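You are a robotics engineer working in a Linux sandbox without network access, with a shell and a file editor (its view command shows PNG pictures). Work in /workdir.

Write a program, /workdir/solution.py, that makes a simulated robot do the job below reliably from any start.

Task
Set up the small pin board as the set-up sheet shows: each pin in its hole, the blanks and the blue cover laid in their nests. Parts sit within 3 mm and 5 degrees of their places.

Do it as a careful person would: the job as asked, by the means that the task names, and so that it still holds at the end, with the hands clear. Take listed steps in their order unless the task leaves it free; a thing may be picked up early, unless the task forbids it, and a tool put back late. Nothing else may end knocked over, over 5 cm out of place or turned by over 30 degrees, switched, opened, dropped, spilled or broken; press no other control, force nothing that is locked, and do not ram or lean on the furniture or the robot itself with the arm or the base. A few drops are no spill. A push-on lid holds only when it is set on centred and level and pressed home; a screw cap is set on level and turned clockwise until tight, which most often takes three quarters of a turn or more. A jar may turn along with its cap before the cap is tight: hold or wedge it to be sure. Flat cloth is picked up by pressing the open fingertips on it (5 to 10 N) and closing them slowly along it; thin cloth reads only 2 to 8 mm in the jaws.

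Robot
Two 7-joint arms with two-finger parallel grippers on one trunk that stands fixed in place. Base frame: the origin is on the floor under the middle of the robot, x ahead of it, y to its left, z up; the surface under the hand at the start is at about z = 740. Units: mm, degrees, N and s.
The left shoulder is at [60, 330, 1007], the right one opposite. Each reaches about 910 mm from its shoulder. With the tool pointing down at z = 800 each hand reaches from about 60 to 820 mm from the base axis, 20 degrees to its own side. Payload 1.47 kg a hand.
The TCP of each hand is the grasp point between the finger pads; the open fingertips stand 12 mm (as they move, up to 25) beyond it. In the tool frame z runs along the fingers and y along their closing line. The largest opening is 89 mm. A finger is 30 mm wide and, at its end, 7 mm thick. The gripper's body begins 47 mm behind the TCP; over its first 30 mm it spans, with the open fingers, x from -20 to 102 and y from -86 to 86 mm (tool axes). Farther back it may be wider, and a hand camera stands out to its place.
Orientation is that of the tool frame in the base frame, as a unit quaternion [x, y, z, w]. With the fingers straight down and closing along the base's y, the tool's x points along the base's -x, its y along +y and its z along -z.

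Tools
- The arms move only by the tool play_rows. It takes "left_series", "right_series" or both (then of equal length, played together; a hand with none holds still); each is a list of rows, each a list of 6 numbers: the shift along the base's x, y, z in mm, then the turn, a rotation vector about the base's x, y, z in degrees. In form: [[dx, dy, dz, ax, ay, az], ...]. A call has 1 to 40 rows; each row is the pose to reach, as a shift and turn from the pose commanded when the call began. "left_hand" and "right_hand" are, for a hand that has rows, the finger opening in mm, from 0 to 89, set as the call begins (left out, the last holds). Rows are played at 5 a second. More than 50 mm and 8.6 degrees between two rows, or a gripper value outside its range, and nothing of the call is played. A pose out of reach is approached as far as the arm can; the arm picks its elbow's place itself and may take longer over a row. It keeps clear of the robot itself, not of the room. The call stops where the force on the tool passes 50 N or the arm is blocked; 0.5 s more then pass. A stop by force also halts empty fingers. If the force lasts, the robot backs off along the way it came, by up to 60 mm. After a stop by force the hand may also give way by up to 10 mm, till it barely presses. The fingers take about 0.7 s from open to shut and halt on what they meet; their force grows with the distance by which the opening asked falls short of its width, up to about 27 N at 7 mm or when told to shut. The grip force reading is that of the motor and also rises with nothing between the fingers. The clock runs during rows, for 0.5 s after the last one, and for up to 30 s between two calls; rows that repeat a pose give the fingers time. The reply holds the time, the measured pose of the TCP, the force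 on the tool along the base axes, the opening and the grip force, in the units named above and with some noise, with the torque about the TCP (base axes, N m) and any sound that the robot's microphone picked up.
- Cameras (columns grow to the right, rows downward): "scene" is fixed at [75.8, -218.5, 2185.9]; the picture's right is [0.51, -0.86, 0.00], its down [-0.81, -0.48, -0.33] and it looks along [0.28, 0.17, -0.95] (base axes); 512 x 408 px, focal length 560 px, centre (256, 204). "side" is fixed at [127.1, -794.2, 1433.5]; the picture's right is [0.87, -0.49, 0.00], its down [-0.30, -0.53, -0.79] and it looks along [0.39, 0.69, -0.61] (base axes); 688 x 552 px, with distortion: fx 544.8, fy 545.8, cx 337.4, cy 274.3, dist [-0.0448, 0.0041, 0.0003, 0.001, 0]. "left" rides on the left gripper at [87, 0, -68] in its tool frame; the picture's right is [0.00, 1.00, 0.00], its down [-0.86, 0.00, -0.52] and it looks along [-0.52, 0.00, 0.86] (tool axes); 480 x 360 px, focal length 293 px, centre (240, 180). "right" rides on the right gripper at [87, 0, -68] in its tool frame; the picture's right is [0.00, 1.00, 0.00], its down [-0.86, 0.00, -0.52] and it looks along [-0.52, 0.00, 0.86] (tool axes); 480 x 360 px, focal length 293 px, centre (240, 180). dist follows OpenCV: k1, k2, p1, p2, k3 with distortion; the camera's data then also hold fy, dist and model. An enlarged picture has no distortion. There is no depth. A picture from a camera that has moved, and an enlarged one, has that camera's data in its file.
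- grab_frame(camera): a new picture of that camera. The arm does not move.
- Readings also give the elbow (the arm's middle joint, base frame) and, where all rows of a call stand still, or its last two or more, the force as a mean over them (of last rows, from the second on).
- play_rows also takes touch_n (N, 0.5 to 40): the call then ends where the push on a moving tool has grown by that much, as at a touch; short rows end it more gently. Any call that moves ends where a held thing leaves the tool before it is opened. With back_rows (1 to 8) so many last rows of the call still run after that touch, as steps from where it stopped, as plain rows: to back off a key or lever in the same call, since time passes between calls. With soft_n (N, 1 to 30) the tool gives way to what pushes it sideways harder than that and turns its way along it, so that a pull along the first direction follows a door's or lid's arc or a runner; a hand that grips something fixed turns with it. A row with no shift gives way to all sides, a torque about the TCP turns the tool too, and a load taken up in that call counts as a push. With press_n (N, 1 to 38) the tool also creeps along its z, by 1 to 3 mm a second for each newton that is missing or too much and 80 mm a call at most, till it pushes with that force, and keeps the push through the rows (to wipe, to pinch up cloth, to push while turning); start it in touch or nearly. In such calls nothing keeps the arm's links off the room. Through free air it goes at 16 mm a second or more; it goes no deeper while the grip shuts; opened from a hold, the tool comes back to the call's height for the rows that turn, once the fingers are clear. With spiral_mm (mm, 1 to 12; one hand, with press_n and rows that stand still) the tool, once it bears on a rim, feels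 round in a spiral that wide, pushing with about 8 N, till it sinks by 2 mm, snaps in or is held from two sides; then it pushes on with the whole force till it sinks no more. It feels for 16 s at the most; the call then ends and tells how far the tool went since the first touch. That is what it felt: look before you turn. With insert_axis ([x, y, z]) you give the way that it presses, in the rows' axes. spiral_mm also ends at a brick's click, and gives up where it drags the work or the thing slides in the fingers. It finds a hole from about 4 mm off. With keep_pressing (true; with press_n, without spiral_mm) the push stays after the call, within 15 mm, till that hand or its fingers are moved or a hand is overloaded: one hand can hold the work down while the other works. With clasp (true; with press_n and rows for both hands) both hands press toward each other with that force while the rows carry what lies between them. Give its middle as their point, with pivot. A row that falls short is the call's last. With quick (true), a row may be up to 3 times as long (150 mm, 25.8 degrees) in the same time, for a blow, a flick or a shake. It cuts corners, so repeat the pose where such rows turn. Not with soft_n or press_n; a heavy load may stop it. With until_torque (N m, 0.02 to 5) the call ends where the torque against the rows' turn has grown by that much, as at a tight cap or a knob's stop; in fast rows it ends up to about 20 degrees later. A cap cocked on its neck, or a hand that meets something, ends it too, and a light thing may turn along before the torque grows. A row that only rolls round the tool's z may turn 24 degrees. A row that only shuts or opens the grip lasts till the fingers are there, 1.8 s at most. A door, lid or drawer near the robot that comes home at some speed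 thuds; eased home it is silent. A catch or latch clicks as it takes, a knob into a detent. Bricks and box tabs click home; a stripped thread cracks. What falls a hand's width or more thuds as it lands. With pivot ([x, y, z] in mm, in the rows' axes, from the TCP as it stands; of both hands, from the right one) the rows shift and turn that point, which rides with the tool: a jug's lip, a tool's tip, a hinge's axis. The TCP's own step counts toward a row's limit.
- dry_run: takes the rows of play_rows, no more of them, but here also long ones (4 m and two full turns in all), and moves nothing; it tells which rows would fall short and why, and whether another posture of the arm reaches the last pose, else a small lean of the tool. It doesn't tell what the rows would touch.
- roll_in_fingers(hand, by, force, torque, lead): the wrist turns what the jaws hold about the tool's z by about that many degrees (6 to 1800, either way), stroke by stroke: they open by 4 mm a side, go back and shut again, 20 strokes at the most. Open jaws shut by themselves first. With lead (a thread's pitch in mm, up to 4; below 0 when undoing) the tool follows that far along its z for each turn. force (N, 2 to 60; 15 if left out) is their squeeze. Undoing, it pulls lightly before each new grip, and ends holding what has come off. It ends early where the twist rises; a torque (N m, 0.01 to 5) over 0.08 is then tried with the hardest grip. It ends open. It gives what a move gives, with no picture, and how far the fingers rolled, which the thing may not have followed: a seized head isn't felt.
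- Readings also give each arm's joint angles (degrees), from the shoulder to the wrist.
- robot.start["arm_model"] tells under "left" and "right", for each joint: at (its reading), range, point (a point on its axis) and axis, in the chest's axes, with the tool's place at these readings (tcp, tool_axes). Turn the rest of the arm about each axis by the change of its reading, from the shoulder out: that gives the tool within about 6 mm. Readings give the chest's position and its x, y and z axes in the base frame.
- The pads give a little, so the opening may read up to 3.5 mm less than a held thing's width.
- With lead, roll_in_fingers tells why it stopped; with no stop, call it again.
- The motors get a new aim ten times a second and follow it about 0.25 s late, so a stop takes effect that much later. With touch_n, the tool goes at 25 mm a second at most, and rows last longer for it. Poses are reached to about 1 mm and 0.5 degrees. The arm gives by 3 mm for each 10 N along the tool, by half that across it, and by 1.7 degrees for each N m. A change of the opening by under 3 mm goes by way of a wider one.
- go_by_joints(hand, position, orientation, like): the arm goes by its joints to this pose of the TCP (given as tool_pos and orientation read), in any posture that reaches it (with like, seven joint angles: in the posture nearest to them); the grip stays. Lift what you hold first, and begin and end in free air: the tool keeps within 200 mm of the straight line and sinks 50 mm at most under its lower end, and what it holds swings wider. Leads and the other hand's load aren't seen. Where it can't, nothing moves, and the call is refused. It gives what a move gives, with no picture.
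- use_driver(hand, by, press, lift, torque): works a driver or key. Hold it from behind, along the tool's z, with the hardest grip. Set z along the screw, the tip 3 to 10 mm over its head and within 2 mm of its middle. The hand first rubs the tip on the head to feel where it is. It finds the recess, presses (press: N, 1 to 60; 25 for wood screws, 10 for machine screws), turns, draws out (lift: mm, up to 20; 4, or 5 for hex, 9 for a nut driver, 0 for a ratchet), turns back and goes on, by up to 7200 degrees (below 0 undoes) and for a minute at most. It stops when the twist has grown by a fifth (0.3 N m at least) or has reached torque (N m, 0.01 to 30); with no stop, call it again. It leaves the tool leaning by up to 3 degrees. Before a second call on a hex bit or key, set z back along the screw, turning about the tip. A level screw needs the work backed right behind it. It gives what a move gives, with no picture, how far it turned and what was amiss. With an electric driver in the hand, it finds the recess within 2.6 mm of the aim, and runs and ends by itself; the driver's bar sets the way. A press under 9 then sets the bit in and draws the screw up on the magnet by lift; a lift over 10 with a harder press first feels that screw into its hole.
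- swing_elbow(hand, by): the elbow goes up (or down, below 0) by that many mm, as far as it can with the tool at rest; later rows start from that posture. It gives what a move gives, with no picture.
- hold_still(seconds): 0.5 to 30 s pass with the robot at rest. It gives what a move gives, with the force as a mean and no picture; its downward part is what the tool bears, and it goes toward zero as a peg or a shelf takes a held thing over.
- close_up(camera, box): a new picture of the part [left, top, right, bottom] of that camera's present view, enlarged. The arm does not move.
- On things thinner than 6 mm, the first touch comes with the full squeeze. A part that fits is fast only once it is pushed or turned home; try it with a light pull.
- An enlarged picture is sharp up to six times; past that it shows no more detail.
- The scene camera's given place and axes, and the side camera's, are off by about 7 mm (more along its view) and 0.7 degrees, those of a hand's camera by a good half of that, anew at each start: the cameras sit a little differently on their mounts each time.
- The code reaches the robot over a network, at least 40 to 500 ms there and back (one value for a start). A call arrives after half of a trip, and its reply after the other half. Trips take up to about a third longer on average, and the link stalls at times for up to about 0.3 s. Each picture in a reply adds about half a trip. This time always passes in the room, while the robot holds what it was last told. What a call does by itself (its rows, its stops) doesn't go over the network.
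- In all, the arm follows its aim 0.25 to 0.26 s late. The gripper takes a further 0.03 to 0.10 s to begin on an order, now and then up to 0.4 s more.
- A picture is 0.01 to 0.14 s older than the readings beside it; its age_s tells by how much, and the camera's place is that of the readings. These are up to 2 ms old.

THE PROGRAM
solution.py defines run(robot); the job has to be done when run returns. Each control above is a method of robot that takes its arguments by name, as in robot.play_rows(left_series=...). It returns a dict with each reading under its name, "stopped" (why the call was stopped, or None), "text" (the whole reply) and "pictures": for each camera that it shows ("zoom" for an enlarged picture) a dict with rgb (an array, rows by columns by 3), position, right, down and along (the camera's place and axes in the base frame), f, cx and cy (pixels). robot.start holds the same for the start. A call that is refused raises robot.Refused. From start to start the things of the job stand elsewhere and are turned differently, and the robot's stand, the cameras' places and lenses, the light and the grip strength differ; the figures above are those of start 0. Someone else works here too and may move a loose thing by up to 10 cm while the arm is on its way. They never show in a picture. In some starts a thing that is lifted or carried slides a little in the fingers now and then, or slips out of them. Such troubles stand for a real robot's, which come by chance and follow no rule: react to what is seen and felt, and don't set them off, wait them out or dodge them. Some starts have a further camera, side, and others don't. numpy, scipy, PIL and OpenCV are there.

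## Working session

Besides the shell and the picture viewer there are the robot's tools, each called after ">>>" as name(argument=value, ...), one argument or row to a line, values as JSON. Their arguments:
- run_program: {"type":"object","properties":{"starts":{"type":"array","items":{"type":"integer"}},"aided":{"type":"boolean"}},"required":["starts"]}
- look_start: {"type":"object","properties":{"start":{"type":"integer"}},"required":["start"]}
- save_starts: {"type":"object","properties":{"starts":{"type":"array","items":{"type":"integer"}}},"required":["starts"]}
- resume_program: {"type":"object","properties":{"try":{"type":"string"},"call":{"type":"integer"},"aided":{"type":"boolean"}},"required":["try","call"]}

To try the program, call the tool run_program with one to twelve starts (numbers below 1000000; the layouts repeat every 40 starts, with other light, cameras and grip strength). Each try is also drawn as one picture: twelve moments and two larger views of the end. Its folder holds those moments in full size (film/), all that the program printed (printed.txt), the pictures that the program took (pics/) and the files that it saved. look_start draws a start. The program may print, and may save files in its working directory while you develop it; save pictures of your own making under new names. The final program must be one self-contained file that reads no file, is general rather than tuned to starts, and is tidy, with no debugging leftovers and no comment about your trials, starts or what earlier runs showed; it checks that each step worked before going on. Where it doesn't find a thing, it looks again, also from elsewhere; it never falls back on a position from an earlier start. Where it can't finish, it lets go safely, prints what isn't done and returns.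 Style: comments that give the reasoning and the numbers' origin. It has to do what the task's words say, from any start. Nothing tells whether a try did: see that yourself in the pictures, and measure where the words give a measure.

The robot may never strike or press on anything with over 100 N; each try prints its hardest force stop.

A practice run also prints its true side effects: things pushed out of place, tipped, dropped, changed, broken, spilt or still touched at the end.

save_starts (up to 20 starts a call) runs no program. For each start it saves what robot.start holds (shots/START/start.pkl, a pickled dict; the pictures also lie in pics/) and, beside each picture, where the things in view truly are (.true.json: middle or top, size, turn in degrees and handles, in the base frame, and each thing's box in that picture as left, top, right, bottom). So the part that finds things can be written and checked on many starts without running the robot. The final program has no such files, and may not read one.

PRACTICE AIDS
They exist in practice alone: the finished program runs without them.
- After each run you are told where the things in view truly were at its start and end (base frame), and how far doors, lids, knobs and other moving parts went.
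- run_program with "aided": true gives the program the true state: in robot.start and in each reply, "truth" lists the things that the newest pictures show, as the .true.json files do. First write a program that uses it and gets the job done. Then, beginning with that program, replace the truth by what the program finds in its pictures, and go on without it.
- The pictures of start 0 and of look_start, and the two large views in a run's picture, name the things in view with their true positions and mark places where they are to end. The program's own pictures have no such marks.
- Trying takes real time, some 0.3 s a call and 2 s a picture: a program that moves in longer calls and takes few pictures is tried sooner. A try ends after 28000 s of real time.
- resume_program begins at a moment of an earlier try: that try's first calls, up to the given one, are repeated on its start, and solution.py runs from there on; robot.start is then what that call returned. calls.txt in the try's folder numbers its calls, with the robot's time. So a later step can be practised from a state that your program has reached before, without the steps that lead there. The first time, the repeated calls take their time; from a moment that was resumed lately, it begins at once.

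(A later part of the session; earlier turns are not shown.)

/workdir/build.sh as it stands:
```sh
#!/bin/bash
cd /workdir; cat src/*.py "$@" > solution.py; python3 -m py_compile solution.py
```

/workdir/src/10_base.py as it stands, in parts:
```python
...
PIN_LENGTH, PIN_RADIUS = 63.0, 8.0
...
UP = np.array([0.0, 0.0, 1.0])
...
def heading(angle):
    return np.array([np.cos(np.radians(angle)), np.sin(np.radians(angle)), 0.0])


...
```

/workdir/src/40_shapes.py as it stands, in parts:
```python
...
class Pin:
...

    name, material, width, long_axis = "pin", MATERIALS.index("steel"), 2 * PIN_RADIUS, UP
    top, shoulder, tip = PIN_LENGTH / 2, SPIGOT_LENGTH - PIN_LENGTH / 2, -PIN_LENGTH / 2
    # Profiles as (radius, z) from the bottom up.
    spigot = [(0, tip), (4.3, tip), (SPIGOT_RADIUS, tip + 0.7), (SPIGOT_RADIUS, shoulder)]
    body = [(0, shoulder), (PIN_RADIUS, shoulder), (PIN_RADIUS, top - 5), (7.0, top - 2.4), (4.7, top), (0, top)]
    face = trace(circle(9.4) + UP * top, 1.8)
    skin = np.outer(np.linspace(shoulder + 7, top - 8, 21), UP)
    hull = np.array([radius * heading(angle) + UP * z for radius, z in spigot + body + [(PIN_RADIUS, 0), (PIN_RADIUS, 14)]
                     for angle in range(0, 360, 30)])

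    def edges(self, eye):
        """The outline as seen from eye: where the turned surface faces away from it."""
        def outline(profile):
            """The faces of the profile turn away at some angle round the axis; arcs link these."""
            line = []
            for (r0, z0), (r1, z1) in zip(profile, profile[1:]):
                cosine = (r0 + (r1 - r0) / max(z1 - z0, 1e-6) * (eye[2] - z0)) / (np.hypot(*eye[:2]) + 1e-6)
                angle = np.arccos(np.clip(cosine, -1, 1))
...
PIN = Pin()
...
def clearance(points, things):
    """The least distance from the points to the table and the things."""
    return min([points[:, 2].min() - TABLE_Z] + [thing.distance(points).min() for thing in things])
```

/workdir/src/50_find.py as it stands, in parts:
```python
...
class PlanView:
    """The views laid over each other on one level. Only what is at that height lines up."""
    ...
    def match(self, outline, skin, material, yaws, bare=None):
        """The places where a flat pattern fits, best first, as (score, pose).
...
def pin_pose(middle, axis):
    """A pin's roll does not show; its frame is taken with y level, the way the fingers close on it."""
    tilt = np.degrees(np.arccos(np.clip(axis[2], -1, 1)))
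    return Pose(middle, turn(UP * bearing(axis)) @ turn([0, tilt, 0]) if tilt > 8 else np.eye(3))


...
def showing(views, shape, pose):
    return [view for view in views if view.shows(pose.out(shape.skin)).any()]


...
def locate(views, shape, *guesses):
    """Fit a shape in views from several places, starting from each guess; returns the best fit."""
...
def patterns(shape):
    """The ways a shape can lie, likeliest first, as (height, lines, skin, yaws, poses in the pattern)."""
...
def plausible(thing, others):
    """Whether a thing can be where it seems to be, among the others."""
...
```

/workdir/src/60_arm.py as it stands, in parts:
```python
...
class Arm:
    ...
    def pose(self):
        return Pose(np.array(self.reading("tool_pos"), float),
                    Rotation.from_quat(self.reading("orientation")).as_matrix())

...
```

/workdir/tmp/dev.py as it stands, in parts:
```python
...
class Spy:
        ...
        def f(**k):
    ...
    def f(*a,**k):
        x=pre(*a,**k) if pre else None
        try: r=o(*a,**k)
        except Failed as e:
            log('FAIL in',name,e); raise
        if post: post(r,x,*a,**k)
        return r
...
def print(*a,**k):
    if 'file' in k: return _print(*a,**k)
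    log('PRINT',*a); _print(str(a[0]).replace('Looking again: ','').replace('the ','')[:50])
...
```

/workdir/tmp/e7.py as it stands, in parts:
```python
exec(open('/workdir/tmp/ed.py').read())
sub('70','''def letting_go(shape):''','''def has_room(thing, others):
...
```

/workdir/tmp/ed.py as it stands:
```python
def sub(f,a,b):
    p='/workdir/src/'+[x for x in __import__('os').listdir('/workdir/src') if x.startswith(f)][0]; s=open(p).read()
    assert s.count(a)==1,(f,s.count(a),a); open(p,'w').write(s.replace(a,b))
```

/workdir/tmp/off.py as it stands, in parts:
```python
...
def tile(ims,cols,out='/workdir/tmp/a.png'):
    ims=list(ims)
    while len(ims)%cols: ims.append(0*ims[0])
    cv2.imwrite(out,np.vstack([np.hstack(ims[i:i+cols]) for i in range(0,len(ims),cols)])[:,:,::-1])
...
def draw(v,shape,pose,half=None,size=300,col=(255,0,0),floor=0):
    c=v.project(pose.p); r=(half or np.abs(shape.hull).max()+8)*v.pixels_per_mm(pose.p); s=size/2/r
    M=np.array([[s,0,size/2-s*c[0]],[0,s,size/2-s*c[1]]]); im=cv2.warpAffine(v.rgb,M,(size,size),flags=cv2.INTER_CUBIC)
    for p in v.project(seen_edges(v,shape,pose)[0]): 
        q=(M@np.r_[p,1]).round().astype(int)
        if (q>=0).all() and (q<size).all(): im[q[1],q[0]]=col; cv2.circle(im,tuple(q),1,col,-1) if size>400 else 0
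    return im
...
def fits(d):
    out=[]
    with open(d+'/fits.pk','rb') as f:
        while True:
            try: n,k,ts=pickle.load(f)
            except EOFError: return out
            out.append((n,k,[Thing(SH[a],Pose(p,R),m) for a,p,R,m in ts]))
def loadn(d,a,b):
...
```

>>> run_program(
  starts=[4,10,14,16,17,18,19,20,21,23,24,26],
  aided=true,
)

```text
start 4: the program ran to its end; ended at 882 s after 498 calls; force stops 0; side effects: none; picture: runs/013_start4/film.png
truly, at the start (base frame, mm): nest pin middle [579.0, 266.0, 771.0], turned -88.0 degrees; nest pin middle [510.0, 356.0, 771.0], turned -155.0 degrees; nest pin middle [362.0, 348.0, 771.0], turned -139.0 degrees; nest pin middle [362.0, -195.0, 771.0], turned 24.0 degrees; nest pin middle [389.0, -15.0, 771.0], turned 56.0 degrees; nest pin middle [663.0, 192.0, 771.0], turned 170.0 degrees; nest pin middle [640.0, 263.0, 771.0], turned 58.0 degrees; nest pin middle [427.0, 315.0, 771.0], turned 85.0 degrees; nest pin middle [527.0, 125.0, 771.0], turned 99.0 degrees; nest pin middle [530.0, 312.0, 771.0], turned 138.0 degrees; nest pin middle [660.0, 13.0, 771.0], turned 3.0 degrees; strip blank middle [370.0, -399.0, 761.0], turned -108.0 degrees; strip blank middle [522.0, -448.0, 761.0], turned -108.0 degrees; notched blank middle [446.0, -423.0, 761.0], turned -108.0 degrees; notched blank middle [598.0, -473.0, 761.0], turned -108.0 degrees; pierced blank middle [593.0, 161.0, 761.0], turned -88.0 degrees
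truly, at the end (base frame, mm): nest pin middle [493.0, -22.0, 778.0], turned -124.0 degrees; nest pin middle [621.0, -22.0, 778.0], turned -155.0 degrees; nest pin middle [461.0, -278.0, 778.0], turned -139.0 degrees; nest pin middle [589.0, -182.0, 778.0], turned 31.0 degrees; nest pin middle [621.0, -214.0, 778.0], turned 56.0 degrees; nest pin middle [621.0, -86.0, 778.0], turned 174.0 degrees; nest pin middle [589.0, 10.0, 778.0], turned 65.0 degrees; nest pin middle [493.0, -86.0, 778.0], turned 82.0 degrees; nest pin middle [621.0, -278.0, 778.0], turned 96.0 degrees; nest pin middle [461.0, 10.0, 778.0], turned 130.0 degrees; nest pin middle [461.0, -182.0, 778.0], turned -7.0 degrees; strip blank middle [589.0, -58.0, 763.0], turned -90.0 degrees; strip blank middle [589.0, -58.0, 761.0], turned -90.0 degrees; notched blank middle [588.0, -242.0, 761.0], turned -90.0 degrees; notched blank middle [589.0, -242.0, 763.0], turned -90.0 degrees; pierced blank middle [461.0, -231.0, 761.0], turned -90.0 degrees
The board is set up.

start 10: the program ran to its end; ended at 860 s after 508 calls; force stops 0; side effects: none; picture: runs/013_start10/film.png
truly, at the start (base frame, mm): nest pin middle [360.0, -47.0, 771.0], turned -128.0 degrees; nest pin middle [346.0, -88.0, 771.0], turned 65.0 degrees; nest pin middle [337.0, 9.0, 771.0], turned -71.0 degrees; nest pin middle [561.0, 106.0, 771.0], turned -116.0 degrees; nest pin middle [319.0, 95.0, 771.0], turned 55.0 degrees; nest pin middle [314.0, 306.0, 771.0], turned -175.0 degrees; nest pin middle [358.0, -146.0, 771.0], turned -145.0 degrees; nest pin middle [418.0, 352.0, 771.0], turned 130.0 degrees; nest pin middle [683.0, 36.0, 748.0], turned 114.0 degrees; nest pin middle [630.0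, 105.0, 771.0], turned -138.0 degrees; nest pin middle [399.0, 52.0, 771.0], turned 122.0 degrees; strip blank middle [355.0, -405.0, 761.0], turned -93.0 degrees; strip blank middle [514.0, -414.0, 761.0], turned -93.0 degrees; notched blank middle [434.0, -410.0, 761.0], turned -93.0 degrees; notched blank middle [594.0, -418.0, 761.0], turned -93.0 degrees; pierced blank middle [642.0, 205.0, 761.0], turned -75.0 degrees
truly, at the end (base frame, mm): nest pin middle [621.0, -278.0, 778.0], turned -126.0 degrees; nest pin middle [621.0, -214.0, 778.0], turned 65.0 degrees; nest pin middle [461.0, -182.0, 778.0], turned -77.0 degrees; nest pin middle [493.0, -22.0, 778.0], turned -141.0 degrees; nest pin middle [461.0, -278.0, 778.0], turned 55.0 degrees; nest pin middle [461.0, 10.0, 778.0], turned 171.0 degrees; nest pin middle [589.0, -182.0, 778.0], turned -146.0 degrees; nest pin middle [621.0, -22.0, 778.0], turned 91.0 degrees; nest pin middle [589.0, 10.0, 778.0], turned -102.0 degrees; nest pin middle [621.0, -86.0, 778.0], turned -132.0 degrees; nest pin middle [493.0, -86.0, 778.0], turned 117.0 degrees; strip blank middle [589.0, -59.0, 763.0], turned -90.0 degrees; strip blank middle [589.0, -59.0, 761.0], turned -90.0 degrees; notched blank middle [588.0, -242.0, 763.0], turned -91.0 degrees; notched blank middle [589.0, -243.0, 761.0], turned -90.0 degrees; pierced blank middle [462.0, -231.0, 761.0], turned -90.0 degrees
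The board is set up.

start 14: the program ran to its end; ended at 811 s after 478 calls; force stops 0; side effects: none; picture: runs/013_start14/film.png
truly, at the start (base frame, mm): nest pin middle [404.0, 417.0, 771.0], turned 79.0 degrees; nest pin middle [564.0, 351.0, 771.0], turned -170.0 degrees; nest pin middle [366.0, -48.0, 748.0], turned -91.0 degrees; nest pin middle [355.0, 130.0, 771.0], turned 86.0 degrees; nest pin middle [672.0, 373.0, 771.0], turned 121.0 degrees; nest pin middle [598.0, 440.0, 771.0], turned 173.0 degrees; nest pin middle [322.0, 233.0, 771.0], turned 143.0 degrees; nest pin middle [356.0, 96.0, 771.0], turned 87.0 degrees; nest pin middle [675.0, 152.0, 771.0], turned -51.0 degrees; nest pin middle [337.0, 53.0, 771.0], turned 115.0 degrees; nest pin middle [361.0, 482.0, 771.0], turned -99.0 degrees; strip blank middle [362.0, -396.0, 761.0], turned -80.0 degrees; strip blank middle [520.0, -368.0, 761.0], turned -80.0 degrees; notched blank middle [441.0, -382.0, 761.0], turned -80.0 degrees; notched blank middle [599.0, -354.0, 761.0], turned -80.0 degrees; pierced blank middle [641.0, 267.0, 761.0], turned -100.0 degrees
truly, at the end (base frame, mm): nest pin middle [493.0, 14.0, 778.0], turned 79.0 degrees; nest pin middle [493.0, 78.0, 778.0], turned 166.0 degrees; nest pin middle [589.0, 110.0, 778.0], turned 85.0 degrees; nest pin middle [621.0, -178.0, 778.0], turned 71.0 degrees; nest pin middle [621.0, 14.0, 778.0], turned 121.0 degrees; nest pin middle [621.0, 78.0, 778.0], turned 173.0 degrees; nest pin middle [461.0, -82.0, 778.0], turned 137.0 degrees; nest pin middle [621.0, -114.0, 778.0], turned 108.0 degrees; nest pin middle [461.0, -178.0, 778.0], turned -96.0 degrees; nest pin middle [589.0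, -82.0, 778.0], turned 122.0 degrees; nest pin middle [461.0, 110.0, 778.0], turned -109.0 degrees; strip blank middle [589.0, 42.0, 763.0], turned -91.0 degrees; strip blank middle [589.0, 42.0, 761.0], turned 90.0 degrees; notched blank middle [589.0, -142.0, 763.0], turned -90.0 degrees; notched blank middle [589.0, -142.0, 761.0], turned -89.0 degrees; pierced blank middle [462.0, -130.0, 761.0], turned -90.0 degrees
The board is set up.

start 16: the program ran to its end; ended at 904 s after 583 calls; force stops 0; side effects: none; picture: runs/013_start16/film.png
truly, at the start (base frame, mm): nest pin middle [399.0, 416.0, 771.0], turned 112.0 degrees; nest pin middle [594.0, 181.0, 771.0], turned -80.0 degrees; nest pin middle [305.0, -95.0, 771.0], turned -8.0 degrees; nest pin middle [646.0, 215.0, 771.0], turned -128.0 degrees; nest pin middle [285.0, 443.0, 771.0], turned -110.0 degrees; nest pin middle [639.0, 272.0, 771.0], turned 19.0 degrees; nest pin middle [507.0, 338.0, 771.0], turned 31.0 degrees; nest pin middle [481.0, 149.0, 771.0], turned -34.0 degrees; nest pin middle [281.0, 80.0, 771.0], turned -24.0 degrees; nest pin middle [316.0, 13.0, 748.0], turned -91.0 degrees; nest pin middle [510.0, 435.0, 771.0], turned -176.0 degrees; strip blank middle [346.0, -372.0, 761.0], turned -96.0 degrees; strip blank middle [505.0, -388.0, 761.0], turned -96.0 degrees; notched blank middle [426.0, -380.0, 761.0], turned -96.0 degrees; notched blank middle [585.0, -396.0, 761.0], turned -96.0 degrees; pierced blank middle [580.0, 270.0, 761.0], turned -90.0 degrees
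truly, at the end (base frame, mm): nest pin middle [411.0, 110.0, 778.0], turned 97.0 degrees; nest pin middle [411.0, -82.0, 778.0], turned -74.0 degrees; nest pin middle [539.0, -82.0, 778.0], turned -2.0 degrees; nest pin middle [411.0, -178.0, 778.0], turned -137.0 degrees; nest pin middle [443.0, 78.0, 778.0], turned -132.0 degrees; nest pin middle [571.0, 14.0, 778.0], turned 3.0 degrees; nest pin middle [443.0, 14.0, 778.0], turned 33.0 degrees; nest pin middle [571.0, -178.0, 778.0], turned -29.0 degrees; nest pin middle [571.0, -114.0, 778.0], turned -30.0 degrees; nest pin middle [539.0, 110.0, 778.0], turned 3.0 degrees; nest pin middle [571.0, 78.0, 778.0], turned 164.0 degrees; strip blank middle [539.0, 41.0, 761.0], turned -90.0 degrees; strip blank middle [539.0, 41.0, 763.0], turned -90.0 degrees; notched blank middle [539.0, -142.0, 763.0], turned -90.0 degrees; notched blank middle [539.0, -143.0, 761.0], turned -91.0 degrees; pierced blank middle [412.0, -130.0, 761.0], turned -90.0 degrees
pin slipped out of fingers
strip blank slipped out of fingers
The board is set up.

start 17: the program ran to its end; ended at 910 s after 496 calls; force stops 0; side effects: none; picture: runs/013_start17/film.png
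truly, at the start (base frame, mm): nest pin middle [616.0, 423.0, 771.0], turned 92.0 degrees; nest pin middle [689.0, 216.0, 771.0], turned -168.0 degrees; nest pin middle [337.0, 65.0, 771.0], turned 150.0 degrees; nest pin middle [350.0, 138.0, 771.0], turned 60.0 degrees; nest pin middle [443.0, 505.0, 771.0], turned -62.0 degrees; nest pin middle [418.0, 217.0, 763.0], turned 173.0 degrees; nest pin middle [359.0, 472.0, 771.0], turned 101.0 degrees; nest pin middle [353.0, 209.0, 771.0], turned -150.0 degrees; nest pin middle [604.0, 232.0, 771.0], turned 86.0 degrees; nest pin middle [602.0, 462.0, 771.0], turned -46.0 degrees; nest pin middle [510.0, 353.0, 771.0], turned 149.0 degrees; strip blank middle [377.0, -271.0, 761.0], turned -115.0 degrees; strip blank middle [522.0, -340.0, 761.0], turned -115.0 degrees; notched blank middle [449.0, -305.0, 761.0], turned -115.0 degrees; notched blank middle [594.0, -374.0, 761.0], turned -115.0 degrees; pierced blank middle [630.0, 320.0, 761.0], turned -90.0 degrees
truly, at the end (base frame, mm): nest pin middle [621.0, 128.0, 778.0], turned 100.0 degrees; nest pin middle [493.0, 128.0, 778.0], turned -174.0 degrees; nest pin middle [589.0, -32.0, 778.0], turned 149.0 degrees; nest pin middle [621.0, -64.0, 778.0], turned 60.0 degrees; nest pin middle [621.0, 64.0, 778.0], turned -56.0 degrees; nest pin middle [418.0, 217.0, 763.0], turned 173.0 degrees; nest pin middle [461.0, 160.0, 778.0], turned 107.0 degrees; nest pin middle [621.0, -128.0, 778.0], turned -147.0 degrees; nest pin middle [461.0, -32.0, 778.0], turned 72.0 degrees; nest pin middle [589.0, 160.0, 778.0], turned -39.0 degrees; nest pin middle [493.0, 64.0, 778.0], turned 140.0 degrees; strip blank middle [377.0, -271.0, 761.0], turned -115.0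 degrees; strip blank middle [522.0, -340.0, 761.0], turned -115.0 degrees; notched blank middle [449.0, -305.0, 761.0], turned -115.0 degrees; notched blank middle [594.0, -374.0, 761.0], turned -115.0 degrees; pierced blank middle [630.0, 320.0, 761.0], turned -90.0 degrees
pin is not where it was
pin is not where it was
no way found to place pin in J2
pin is not where it was
pin is not where it was
no way found to place pin in J2
Not done: pin in J2, strip blank, second strip bla

start 18: the program ran to its end; ended at 815 s after 454 calls; force stops 0; side effects: none; picture: runs/013_start18/film.png
truly, at the start (base frame, mm): nest pin middle [643.0, 62.0, 771.0], turned 167.0 degrees; nest pin middle [395.0, 16.0, 771.0], turned 28.0 degrees; nest pin middle [398.0, -80.0, 771.0], turned 61.0 degrees; nest pin middle [475.0, 335.0, 771.0], turned 153.0 degrees; nest pin middle [386.0, -38.0, 771.0], turned 23.0 degrees; nest pin middle [364.0, 197.0, 771.0], turned 96.0 degrees; nest pin middle [736.0, 11.0, 771.0], turned -28.0 degrees; nest pin middle [607.0, 76.0, 771.0], turned 101.0 degrees; nest pin middle [603.0, 303.0, 771.0], turned -98.0 degrees; nest pin middle [421.0, 118.0, 778.0], turned -32.0 degrees; nest pin middle [643.0, 265.0, 771.0], turned 75.0 degrees; strip blank middle [409.0, -455.0, 761.0], turned -99.0 degrees; strip blank middle [567.0, -480.0, 761.0], turned -99.0 degrees; notched blank middle [488.0, -467.0, 761.0], turned -99.0 degrees; notched blank middle [646.0, -492.0, 761.0], turned -99.0 degrees; pierced blank middle [711.0, 188.0, 761.0], turned -92.0 degrees
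truly, at the end (base frame, mm): nest pin middle [543.0, -22.0, 778.0], turned 167.0 degrees; nest pin middle [671.0, -278.0, 778.0], turned 34.0 degrees; nest pin middle [639.0, -182.0, 778.0], turned 55.0 degrees; nest pin middle [671.0, -86.0, 778.0], turned 173.0 degrees; nest pin middle [671.0, -214.0, 778.0], turned 29.0 degrees; nest pin middle [511.0, -278.0, 778.0], turned 89.0 degrees; nest pin middle [511.0, 10.0, 778.0], turned -33.0 degrees; nest pin middle [543.0, -86.0, 778.0], turned 95.0 degrees; nest pin middle [639.0, 10.0, 778.0], turned -103.0 degrees; nest pin middle [511.0, -182.0, 778.0], turned -27.0 degrees; nest pin middle [671.0, -22.0, 778.0], turned 81.0 degrees; strip blank middle [639.0, -59.0, 763.0], turned -90.0 degrees; strip blank middle [639.0, -59.0, 761.0], turned -91.0 degrees; notched blank middle [639.0, -243.0, 763.0], turned -90.0 degrees; notched blank middle [639.0, -243.0, 761.0], turned -91.0 degrees; pierced blank middle [511.0, -229.0, 761.0], turned -90.0 degrees
The board is set up.

start 19: the program ran to its end; ended at 845 s after 460 calls; force stops 0; side effects: none; picture: runs/013_start19/film.png
truly, at the start (base frame, mm): nest pin middle [370.0, 124.0, 771.0], turned 46.0 degrees; nest pin middle [689.0, 268.0, 771.0], turned 108.0 degrees; nest pin middle [528.0, 353.0, 771.0], turned 177.0 degrees; nest pin middle [704.0, 169.0, 771.0], turned -124.0 degrees; nest pin middle [337.0, 84.0, 771.0], turned -157.0 degrees; nest pin middle [479.0, 140.0, 768.0], turned 1.0 degrees; nest pin middle [572.0, 335.0, 771.0], turned -18.0 degrees; nest pin middle [337.0, -84.0, 771.0], turned -178.0 degrees; nest pin middle [344.0, 427.0, 771.0], turned 164.0 degrees; nest pin middle [626.0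, 443.0, 771.0], turned 52.0 degrees; nest pin middle [450.0, 403.0, 771.0], turned 123.0 degrees; strip blank middle [382.0, -406.0, 761.0], turned -75.0 degrees; strip blank middle [537.0, -365.0, 761.0], turned -75.0 degrees; notched blank middle [459.0, -386.0, 761.0], turned -75.0 degrees; notched blank middle [614.0, -345.0, 761.0], turned -75.0 degrees; pierced blank middle [627.0, 283.0, 761.0], turned -92.0 degrees
truly, at the end (base frame, mm): nest pin middle [621.0, -178.0, 778.0], turned 46.0 degrees; nest pin middle [621.0, 14.0, 778.0], turned 102.0 degrees; nest pin middle [493.0, 14.0, 778.0], turned 177.0 degrees; nest pin middle [461.0, -178.0, 778.0], turned -160.0 degrees; nest pin middle [621.0, -114.0, 778.0], turned -151.0 degrees; nest pin middle [589.0, 110.0, 778.0], turned 98.0 degrees; nest pin middle [461.0, 110.0, 778.0], turned -23.0 degrees; nest pin middle [589.0, -82.0, 778.0], turned 174.0 degrees; nest pin middle [461.0, -82.0, 778.0], turned 159.0 degrees; nest pin middle [621.0, 78.0, 778.0], turned 48.0 degrees; nest pin middle [493.0, 78.0, 778.0], turned 88.0 degrees; strip blank middle [589.0, 41.0, 763.0], turned 90.0 degrees; strip blank middle [589.0, 41.0, 761.0], turned 90.0 degrees; notched blank middle [589.0, -142.0, 763.0], turned -90.0 degrees; notched blank middle [588.0, -142.0, 761.0], turned -90.0 degrees; pierced blank middle [461.0, -130.0, 761.0], turned -90.0 degrees
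The board is set up.

start 20: the program ran to its end; ended at 881 s after 539 calls; force stops 0; side effects: none; picture: runs/013_start20/film.png
truly, at the start (base frame, mm): nest pin middle [586.0, 284.0, 771.0], turned -158.0 degrees; nest pin middle [380.0, 282.0, 748.0], turned -8.0 degrees; nest pin middle [311.0, -271.0, 771.0], turned -106.0 degrees; nest pin middle [652.0, -13.0, 771.0], turned 14.0 degrees; nest pin middle [494.0, 76.0, 771.0], turned 117.0 degrees; nest pin middle [363.0, 321.0, 771.0], turned -48.0 degrees; nest pin middle [404.0, 322.0, 771.0], turned -101.0 degrees; nest pin middle [278.0, -206.0, 771.0], turned -123.0 degrees; nest pin middle [288.0, -106.0, 771.0], turned 68.0 degrees; nest pin middle [653.0, 177.0, 771.0], turned 56.0 degrees; nest pin middle [289.0, -49.0, 771.0], turned 177.0 degrees; strip blank middle [358.0, -470.0, 761.0], turned -113.0 degrees; strip blank middle [506.0, -532.0, 761.0], turned -113.0 degrees; notched blank middle [432.0, -501.0, 761.0], turned -113.0 degrees; notched blank middle [580.0, -562.0, 761.0], turned -113.0 degrees; pierced blank middle [580.0, 170.0, 761.0], turned -90.0 degrees
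truly, at the end (base frame, mm): nest pin middle [571.0, -22.0, 778.0], turned -164.0 degrees; nest pin middle [539.0, 10.0, 778.0], turned -4.0 degrees; nest pin middle [571.0, -214.0, 778.0], turned -113.0 degrees; nest pin middle [443.0, -86.0, 778.0], turned 8.0 degrees; nest pin middle [411.0, -278.0, 778.0], turned 112.0 degrees; nest pin middle [443.0, -22.0, 778.0], turned -57.0 degrees; nest pin middle [411.0, 10.0, 778.0], turned -122.0 degrees; nest pin middle [539.0, -182.0, 778.0], turned -128.0 degrees; nest pin middle [571.0, -278.0, 778.0], turned 61.0 degrees; nest pin middle [571.0, -86.0, 778.0], turned 62.0 degrees; nest pin middle [411.0, -182.0, 778.0], turned 177.0 degrees; strip blank middle [539.0, -58.0, 761.0], turned -90.0 degrees; strip blank middle [539.0, -58.0, 763.0], turned -90.0 degrees; notched blank middle [539.0, -243.0, 761.0], turned -90.0 degrees; notched blank middle [539.0, -243.0, 763.0], turned -90.0 degrees; pierced blank middle [412.0, -230.0, 761.0], turned -90.0 degrees
The board is set up.

start 21: the program ran to its end; ended at 1024 s after 541 calls; force stops 0; side effects: none; picture: runs/013_start21/film.png
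truly, at the start (base frame, mm): nest pin middle [275.0, 315.0, 771.0], turned 4.0 degrees; nest pin middle [353.0, 296.0, 771.0], turned -142.0 degrees; nest pin middle [289.0, -152.0, 771.0], turned 92.0 degrees; nest pin middle [308.0, 315.0, 771.0], turned -78.0 degrees; nest pin middle [291.0, 278.0, 771.0], turned -135.0 degrees; nest pin middle [299.0, -28.0, 771.0], turned 81.0 degrees; nest pin middle [338.0, -39.0, 771.0], turned -170.0 degrees; nest pin middle [302.0, 44.0, 771.0], turned -128.0 degrees; nest pin middle [478.0, 201.0, 748.0], turned 87.0 degrees; nest pin middle [311.0, -76.0, 771.0], turned 171.0 degrees; nest pin middle [663.0, -102.0, 771.0], turned 180.0 degrees; strip blank middle [321.0, -464.0, 761.0], turned -110.0 degrees; strip blank middle [471.0, -519.0, 761.0], turned -110.0 degrees; notched blank middle [396.0, -492.0, 761.0], turned -110.0 degrees; notched blank middle [546.0, -547.0, 761.0], turned -110.0 degrees; pierced blank middle [585.0, 118.0, 761.0], turned -114.0 degrees
truly, at the end (base frame, mm): nest pin middle [411.0, 10.0, 778.0], turned 4.0 degrees; nest pin middle [571.0, -22.0, 778.0], turned -148.0 degrees; nest pin middle [539.0, -182.0, 778.0], turned 86.0 degrees; nest pin middle [571.0, -86.0, 778.0], turned -73.0 degrees; nest pin middle [443.0, -22.0, 778.0], turned -146.0 degrees; nest pin middle [571.0, -278.0, 778.0], turned 87.0 degrees; nest pin middle [411.0, -182.0, 778.0], turned -170.0 degrees; nest pin middle [411.0, -278.0, 778.0], turned -149.0 degrees; nest pin middle [539.0, 10.0, 778.0], turned 84.0 degrees; nest pin middle [571.0, -214.0, 778.0], turned 120.0 degrees; nest pin middle [443.0, -86.0, 778.0], turned 169.0 degrees; strip blank middle [538.0, -58.0, 761.0], turned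 -91.0 degrees; strip blank middle [539.0, -58.0, 763.0], turned -91.0 degrees; notched blank middle [538.0, -243.0, 761.0], turned -90.0 degrees; notched blank middle [538.0, -243.0, 763.0], turned -91.0 degrees; pierced blank middle [412.0, -230.0, 761.0], turned 90.0 degrees
The board is set up.

start 23: the program ran to its end; ended at 995 s after 511 calls; force stops 0; side effects: none; picture: runs/013_start23/film.png
truly, at the start (base frame, mm): nest pin middle [478.0, 491.0, 771.0], turned -57.0 degrees; nest pin middle [547.0, 294.0, 771.0], turned -60.0 degrees; nest pin middle [437.0, 449.0, 771.0], turned 114.0 degrees; nest pin middle [337.0, 40.0, 771.0], turned 94.0 degrees; nest pin middle [535.0, 251.0, 771.0], turned 70.0 degrees; nest pin middle [528.0, 322.0, 748.0], turned -90.0 degrees; nest pin middle [390.0, 172.0, 771.0], turned -7.0 degrees; nest pin middle [621.0, 96.0, 778.0], turned 127.0 degrees; nest pin middle [346.0, 120.0, 771.0], turned -145.0 degrees; nest pin middle [342.0, 165.0, 771.0], turned -11.0 degrees; nest pin middle [693.0, 170.0, 771.0], turned 22.0 degrees; strip blank middle [405.0, -408.0, 761.0], turned -60.0 degrees; strip blank middle [545.0, -329.0, 761.0], turned -60.0 degrees; notched blank middle [475.0, -368.0, 761.0], turned -60.0 degrees; notched blank middle [614.0, -289.0, 761.0], turned -60.0 degrees; pierced blank middle [665.0, 299.0, 761.0], turned -83.0 degrees
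truly, at the end (base frame, mm): nest pin middle [621.0, 64.0, 778.0], turned -52.0 degrees; nest pin middle [493.0, 64.0, 778.0], turned -75.0 degrees; nest pin middle [461.0, 160.0, 778.0], turned 120.0 degrees; nest pin middle [589.0, -32.0, 778.0], turned 88.0 degrees; nest pin middle [461.0, -128.0, 778.0], turned 75.0 degrees; nest pin middle [589.0, 160.0, 778.0], turned -4.0 degrees; nest pin middle [461.0, -32.0, 778.0], turned -28.0 degrees; nest pin middle [621.0, 128.0, 778.0], turned 103.0 degrees; nest pin middle [621.0, -64.0, 778.0], turned -109.0 degrees; nest pin middle [621.0, -128.0, 778.0], turned -6.0 degrees; nest pin middle [493.0, 128.0, 778.0], turned -1.0 degrees; strip blank middle [588.0, 92.0, 763.0], turned 90.0 degrees; strip blank middle [589.0, 91.0, 761.0], turned 91.0 degrees; notched blank middle [589.0, -93.0, 763.0], turned -90.0 degrees; notched blank middle [589.0, -92.0, 761.0], turned -90.0 degrees; pierced blank middle [461.0, -81.0, 761.0], turned -90.0 degrees
The board is set up.

start 24: the program ran to its end; ended at 956 s after 593 calls; force stops 0; side effects: none; picture: runs/013_start24/film.png
truly, at the start (base frame, mm): nest pin middle [351.0, -31.0, 771.0], turned -28.0 degrees; nest pin middle [537.0, 260.0, 771.0], turned -86.0 degrees; nest pin middle [657.0, 25.0, 771.0], turned 67.0 degrees; nest pin middle [475.0, 336.0, 771.0], turned -60.0 degrees; nest pin middle [492.0, 250.0, 771.0], turned 3.0 degrees; nest pin middle [436.0, 22.0, 767.0], turned -7.0 degrees; nest pin middle [339.0, -304.0, 771.0], turned 3.0 degrees; nest pin middle [345.0, -194.0, 771.0], turned -70.0 degrees; nest pin middle [320.0, 149.0, 771.0], turned -132.0 degrees; nest pin middle [514.0, 22.0, 748.0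], turned 24.0 degrees; nest pin middle [558.0, 42.0, 748.0], turned -91.0 degrees; strip blank middle [340.0, -460.0, 761.0], turned -93.0 degrees; strip blank middle [499.0, -470.0, 761.0], turned -93.0 degrees; notched blank middle [419.0, -465.0, 761.0], turned -93.0 degrees; notched blank middle [579.0, -474.0, 761.0], turned -93.0 degrees; pierced blank middle [646.0, 140.0, 761.0], turned -81.0 degrees
truly, at the end (base frame, mm): nest pin middle [621.0, -328.0, 778.0], turned -34.0 degrees; nest pin middle [621.0, -136.0, 778.0], turned -107.0 degrees; nest pin middle [493.0, -72.0, 778.0], turned 57.0 degrees; nest pin middle [621.0, -72.0, 778.0], turned -54.0 degrees; nest pin middle [461.0, -40.0, 778.0], turned -20.0 degrees; nest pin middle [589.0, -40.0, 778.0], turned -79.0 degrees; nest pin middle [589.0, -232.0, 778.0], turned 3.0 degrees; nest pin middle [621.0, -264.0, 778.0], turned -76.0 degrees; nest pin middle [493.0, -136.0, 778.0], turned -139.0 degrees; nest pin middle [461.0, -328.0, 778.0], turned -123.0 degrees; nest pin middle [461.0, -232.0, 778.0], turned -56.0 degrees; strip blank middle [589.0, -108.0, 763.0], turned -91.0 degrees; strip blank middle [589.0, -109.0, 761.0], turned -90.0 degrees; notched blank middle [588.0, -292.0, 763.0], turned -90.0 degrees; notched blank middle [588.0, -292.0, 761.0], turned -90.0 degrees; pierced blank middle [462.0, -281.0, 761.0], turned -90.0 degrees
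The board is set up.

start 26: the program ran to its end; ended at 914 s after 552 calls; force stops 0; side effects: none; picture: runs/013_start26/film.png
truly, at the start (base frame, mm): nest pin middle [425.0, -40.0, 778.0], turned -118.0 degrees; nest pin middle [403.0, 24.0, 748.0], turned 4.0 degrees; nest pin middle [275.0, -184.0, 771.0], turned 0.0 degrees; nest pin middle [249.0, -99.0, 771.0], turned -129.0 degrees; nest pin middle [260.0, -40.0, 771.0], turned -18.0 degrees; nest pin middle [308.0, 260.0, 771.0], turned -48.0 degrees; nest pin middle [591.0, 166.0, 771.0], turned -56.0 degrees; nest pin middle [603.0, -61.0, 771.0], turned 1.0 degrees; nest pin middle [596.0, -8.0, 771.0], turned -145.0 degrees; nest pin middle [498.0, 261.0, 771.0], turned 175.0 degrees; nest pin middle [562.0, 238.0, 771.0], turned 83.0 degrees; strip blank middle [293.0, -513.0, 761.0], turned -103.0 degrees; strip blank middle [449.0, -548.0, 761.0], turned -103.0 degrees; notched blank middle [371.0, -531.0, 761.0], turned -103.0 degrees; notched blank middle [527.0, -566.0, 761.0], turned -103.0 degrees; pierced blank middle [526.0, 96.0, 761.0], turned -88.0 degrees
truly, at the end (base frame, mm): nest pin middle [361.0, -232.0, 778.0], turned -124.0 degrees; nest pin middle [361.0, -328.0, 778.0], turned 154.0 degrees; nest pin middle [489.0, -232.0, 778.0], turned -5.0 degrees; nest pin middle [521.0, -264.0, 778.0], turned -123.0 degrees; nest pin middle [521.0, -328.0, 778.0], turned -24.0 degrees; nest pin middle [361.0, -39.0, 778.0], turned -56.0 degrees; nest pin middle [521.0, -136.0, 778.0], turned -56.0 degrees; nest pin middle [393.0, -136.0, 778.0], turned -8.0 degrees; nest pin middle [393.0, -72.0, 778.0], turned -139.0 degrees; nest pin middle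 [521.0, -72.0, 778.0], turned -179.0 degrees; nest pin middle [489.0, -40.0, 778.0], turned 77.0 degrees; strip blank middle [489.0, -108.0, 763.0], turned -90.0 degrees; strip blank middle [489.0, -109.0, 761.0], turned 89.0 degrees; notched blank middle [488.0, -292.0, 761.0], turned -90.0 degrees; notched blank middle [489.0, -292.0, 763.0], turned -90.0 degrees; pierced blank middle [361.0, -281.0, 761.0], turned -90.0 degrees
The board is set up.
```

```bash
cd /workdir; grep -v -e '   \. ' -e 'FAIL in' runs/013_start17/log.txt | grep -e STOCK -e ' + pin' -e PRINT | awk '$1>200 || /m 0\.[45]/ || /STOCK/' | sed -E 's/ +/ /g' | cut -c1-130; cat > tmp/t22.py <<'EOF'
exec(open('/workdir/tmp/off.py').read())
d='/workdir/runs/013_start17'; S=loadn(d,1,23); K=[f for f in fits(d) if f[1]=='scene'][1][2]; known=[k for k in K if k.merit>.55]
c=np.array([418,217,763.]); ims=[]
x=max((locate(S,PIN,pin_pose(c,np.sin(.87)*heading(y)+np.cos(.87)*UP)) for y in range(0,360,30)),key=lambda t:t.merit); print(x.pose.p,x.pose.axis,x.merit,plausible(x,known))
for v in showing(S,PIN,x.pose)[:8]: ims.append(draw(v,PIN,x.pose,half=48,size=160))
tile(ims,8)
for k,(z,lines,skin,yaws,poses) in enumerate(patterns(PIN)):
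    m=[(sc,p) for sc,p in islice(PlanView(S,z).match(lines,skin,0,yaws),400) if clearance(p.p[None],known)>6.5]
    for i,(sc,p) in enumerate(m):
        if np.linalg.norm((p.p-c)[:2])<25:
            t=locate(S,PIN,*[p@q for q in poses]); print(k,'rank',i,round(sc,2),p.p-c,t.pose.p-c,round(t.pose.tilt),round(t.merit,2),plausible(t,known),[(round(s,2),*q.p[:2].astype(int).tolist()) for s,q in m[:min(i,8)]]); break
EOF
python3 tmp/t22.py
```

```text
95 STOCK v 1 23 17 4 real 360
95 + pin [645.4 315.2 768. ] tilt 90 yaw 90 m 0.46 err [41.4 83.2 -3. ] tilt 90/0
537 PRINT Looking again: the pin is not where it was
580 STOCK v 55 70 17 9 real 971
580 + pin [613. 315.4 768. ] tilt 90 yaw 90 m 0.41 err [ 24. 155.4 -10. ] tilt 90/0
618 PRINT Looking again: the pin is not where it was
661 STOCK v 72 87 16 9 real 1113
661 PRINT Looking again: no way found to place the pin in J2
727 STOCK v 88 103 17 9 real 1205
727 + pin [408.6 64.4 791.5] tilt 0 yaw -0 m 0.44 err [-84.4 0.4 13.5] tilt 0/0
754 PRINT Looking again: the pin is not where it was
798 STOCK v 105 120 17 9 real 1286
798 + pin [645.4 313.7 768. ] tilt 90 yaw 90 m 0.41 err [ 56.4 153.7 -10. ] tilt 90/0
836 PRINT Looking again: the pin is not where it was
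879 STOCK v 122 137 16 9 real 1427
879 PRINT Looking again: no way found to place the pin in J2
910 PRINT Not done: pin in J2, strip blank, second strip blank, notched blank, second notched blank, pierced blank, blue cover
[417.92 217.25 762.93] [-0.    0.76  0.65] 0.6356665773925021 False
0 rank 17 0.3 [ 1.5 16.  35. ] [ 0.63 16.47  8.5 ] 0 0.28 False [(0.46, 740, 227), (0.4, 625, 351), (0.4, 772, 383), (0.38, 739, 212), (0.38, 766, 354), (0.37, 794, 374), (0.37, 796, 381), (0.35, 637, -136)]
1 rank 11 0.3 [ 1.5 13.  41. ] [ 0.03 12.58 14.5 ] 0 0.37 True [(0.43, 625, 350), (0.36, 791, 371), (0.35, 793, 380), (0.35, 763, 354), (0.33, 739, 227), (0.33, 635, 153), (0.32, 625, 300), (0.3, 784, 338)]
2 rank 42 0.24 [ 1.5 17.5 55. ] [ 0.13 16.88 28.5 ] 0 0.36 True [(0.44, 782, 222), (0.41, 781, 374), (0.39, 623, 345), (0.31, 773, 341), (0.31, 755, 95), (0.3, 709, -100), (0.29, 776, 356), (0.29, 733, 227)]
3 rank 6 0.4 [ -1.5   1.  -10. ] [ -0.98  -0.71 -15.  ] 90 0.21 False [(0.49, 680, -359), (0.49, 679, -392), (0.48, 680, -334), (0.44, 649, 323), (0.4, 649, 342), (0.4, 611, 344)]
4 rank 2 0.44 [ 3.  -0.5 10. ] [ 0.78 -0.59  1.21] 54 0.59 False [(0.46, 646, 314), (0.46, 646, 324)]
```

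View /workdir/tmp/a.png

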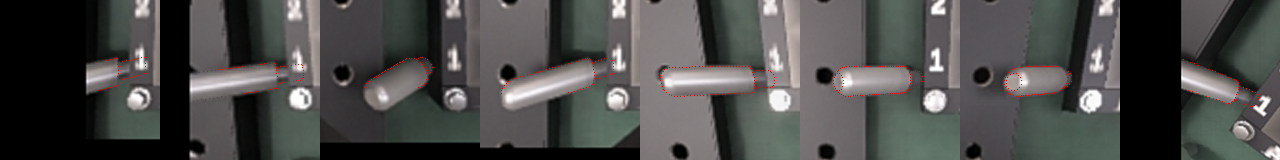

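```bash
cd /workdir && cat > tmp/e8.py <<'EOF'
exec(open('/workdir/tmp/ed.py').read())
sub('40','''    hull = np.array([radius * heading(angle) + UP * z for radius, z in spigot + body + [(PIN_RADIUS, 0), (PIN_RADIUS, 14)]
                     for angle in range(0, 360, 30)])
''','''    rings = spigot + body + [(PIN_RADIUS, z) for z in range(-12, 24, 5)]
    hull = np.array([radius * heading(angle) + UP * z for radius, z in rings for angle in range(0, 360, 30) if radius])
''')
EOF
python3 tmp/e8.py && ./build.sh tmp/dev.py; python3 tmp/t22.py | head -1
```

```text
[417.92 217.25 762.93] [-0.    0.76  0.65] 0.6356665773925021 True
```

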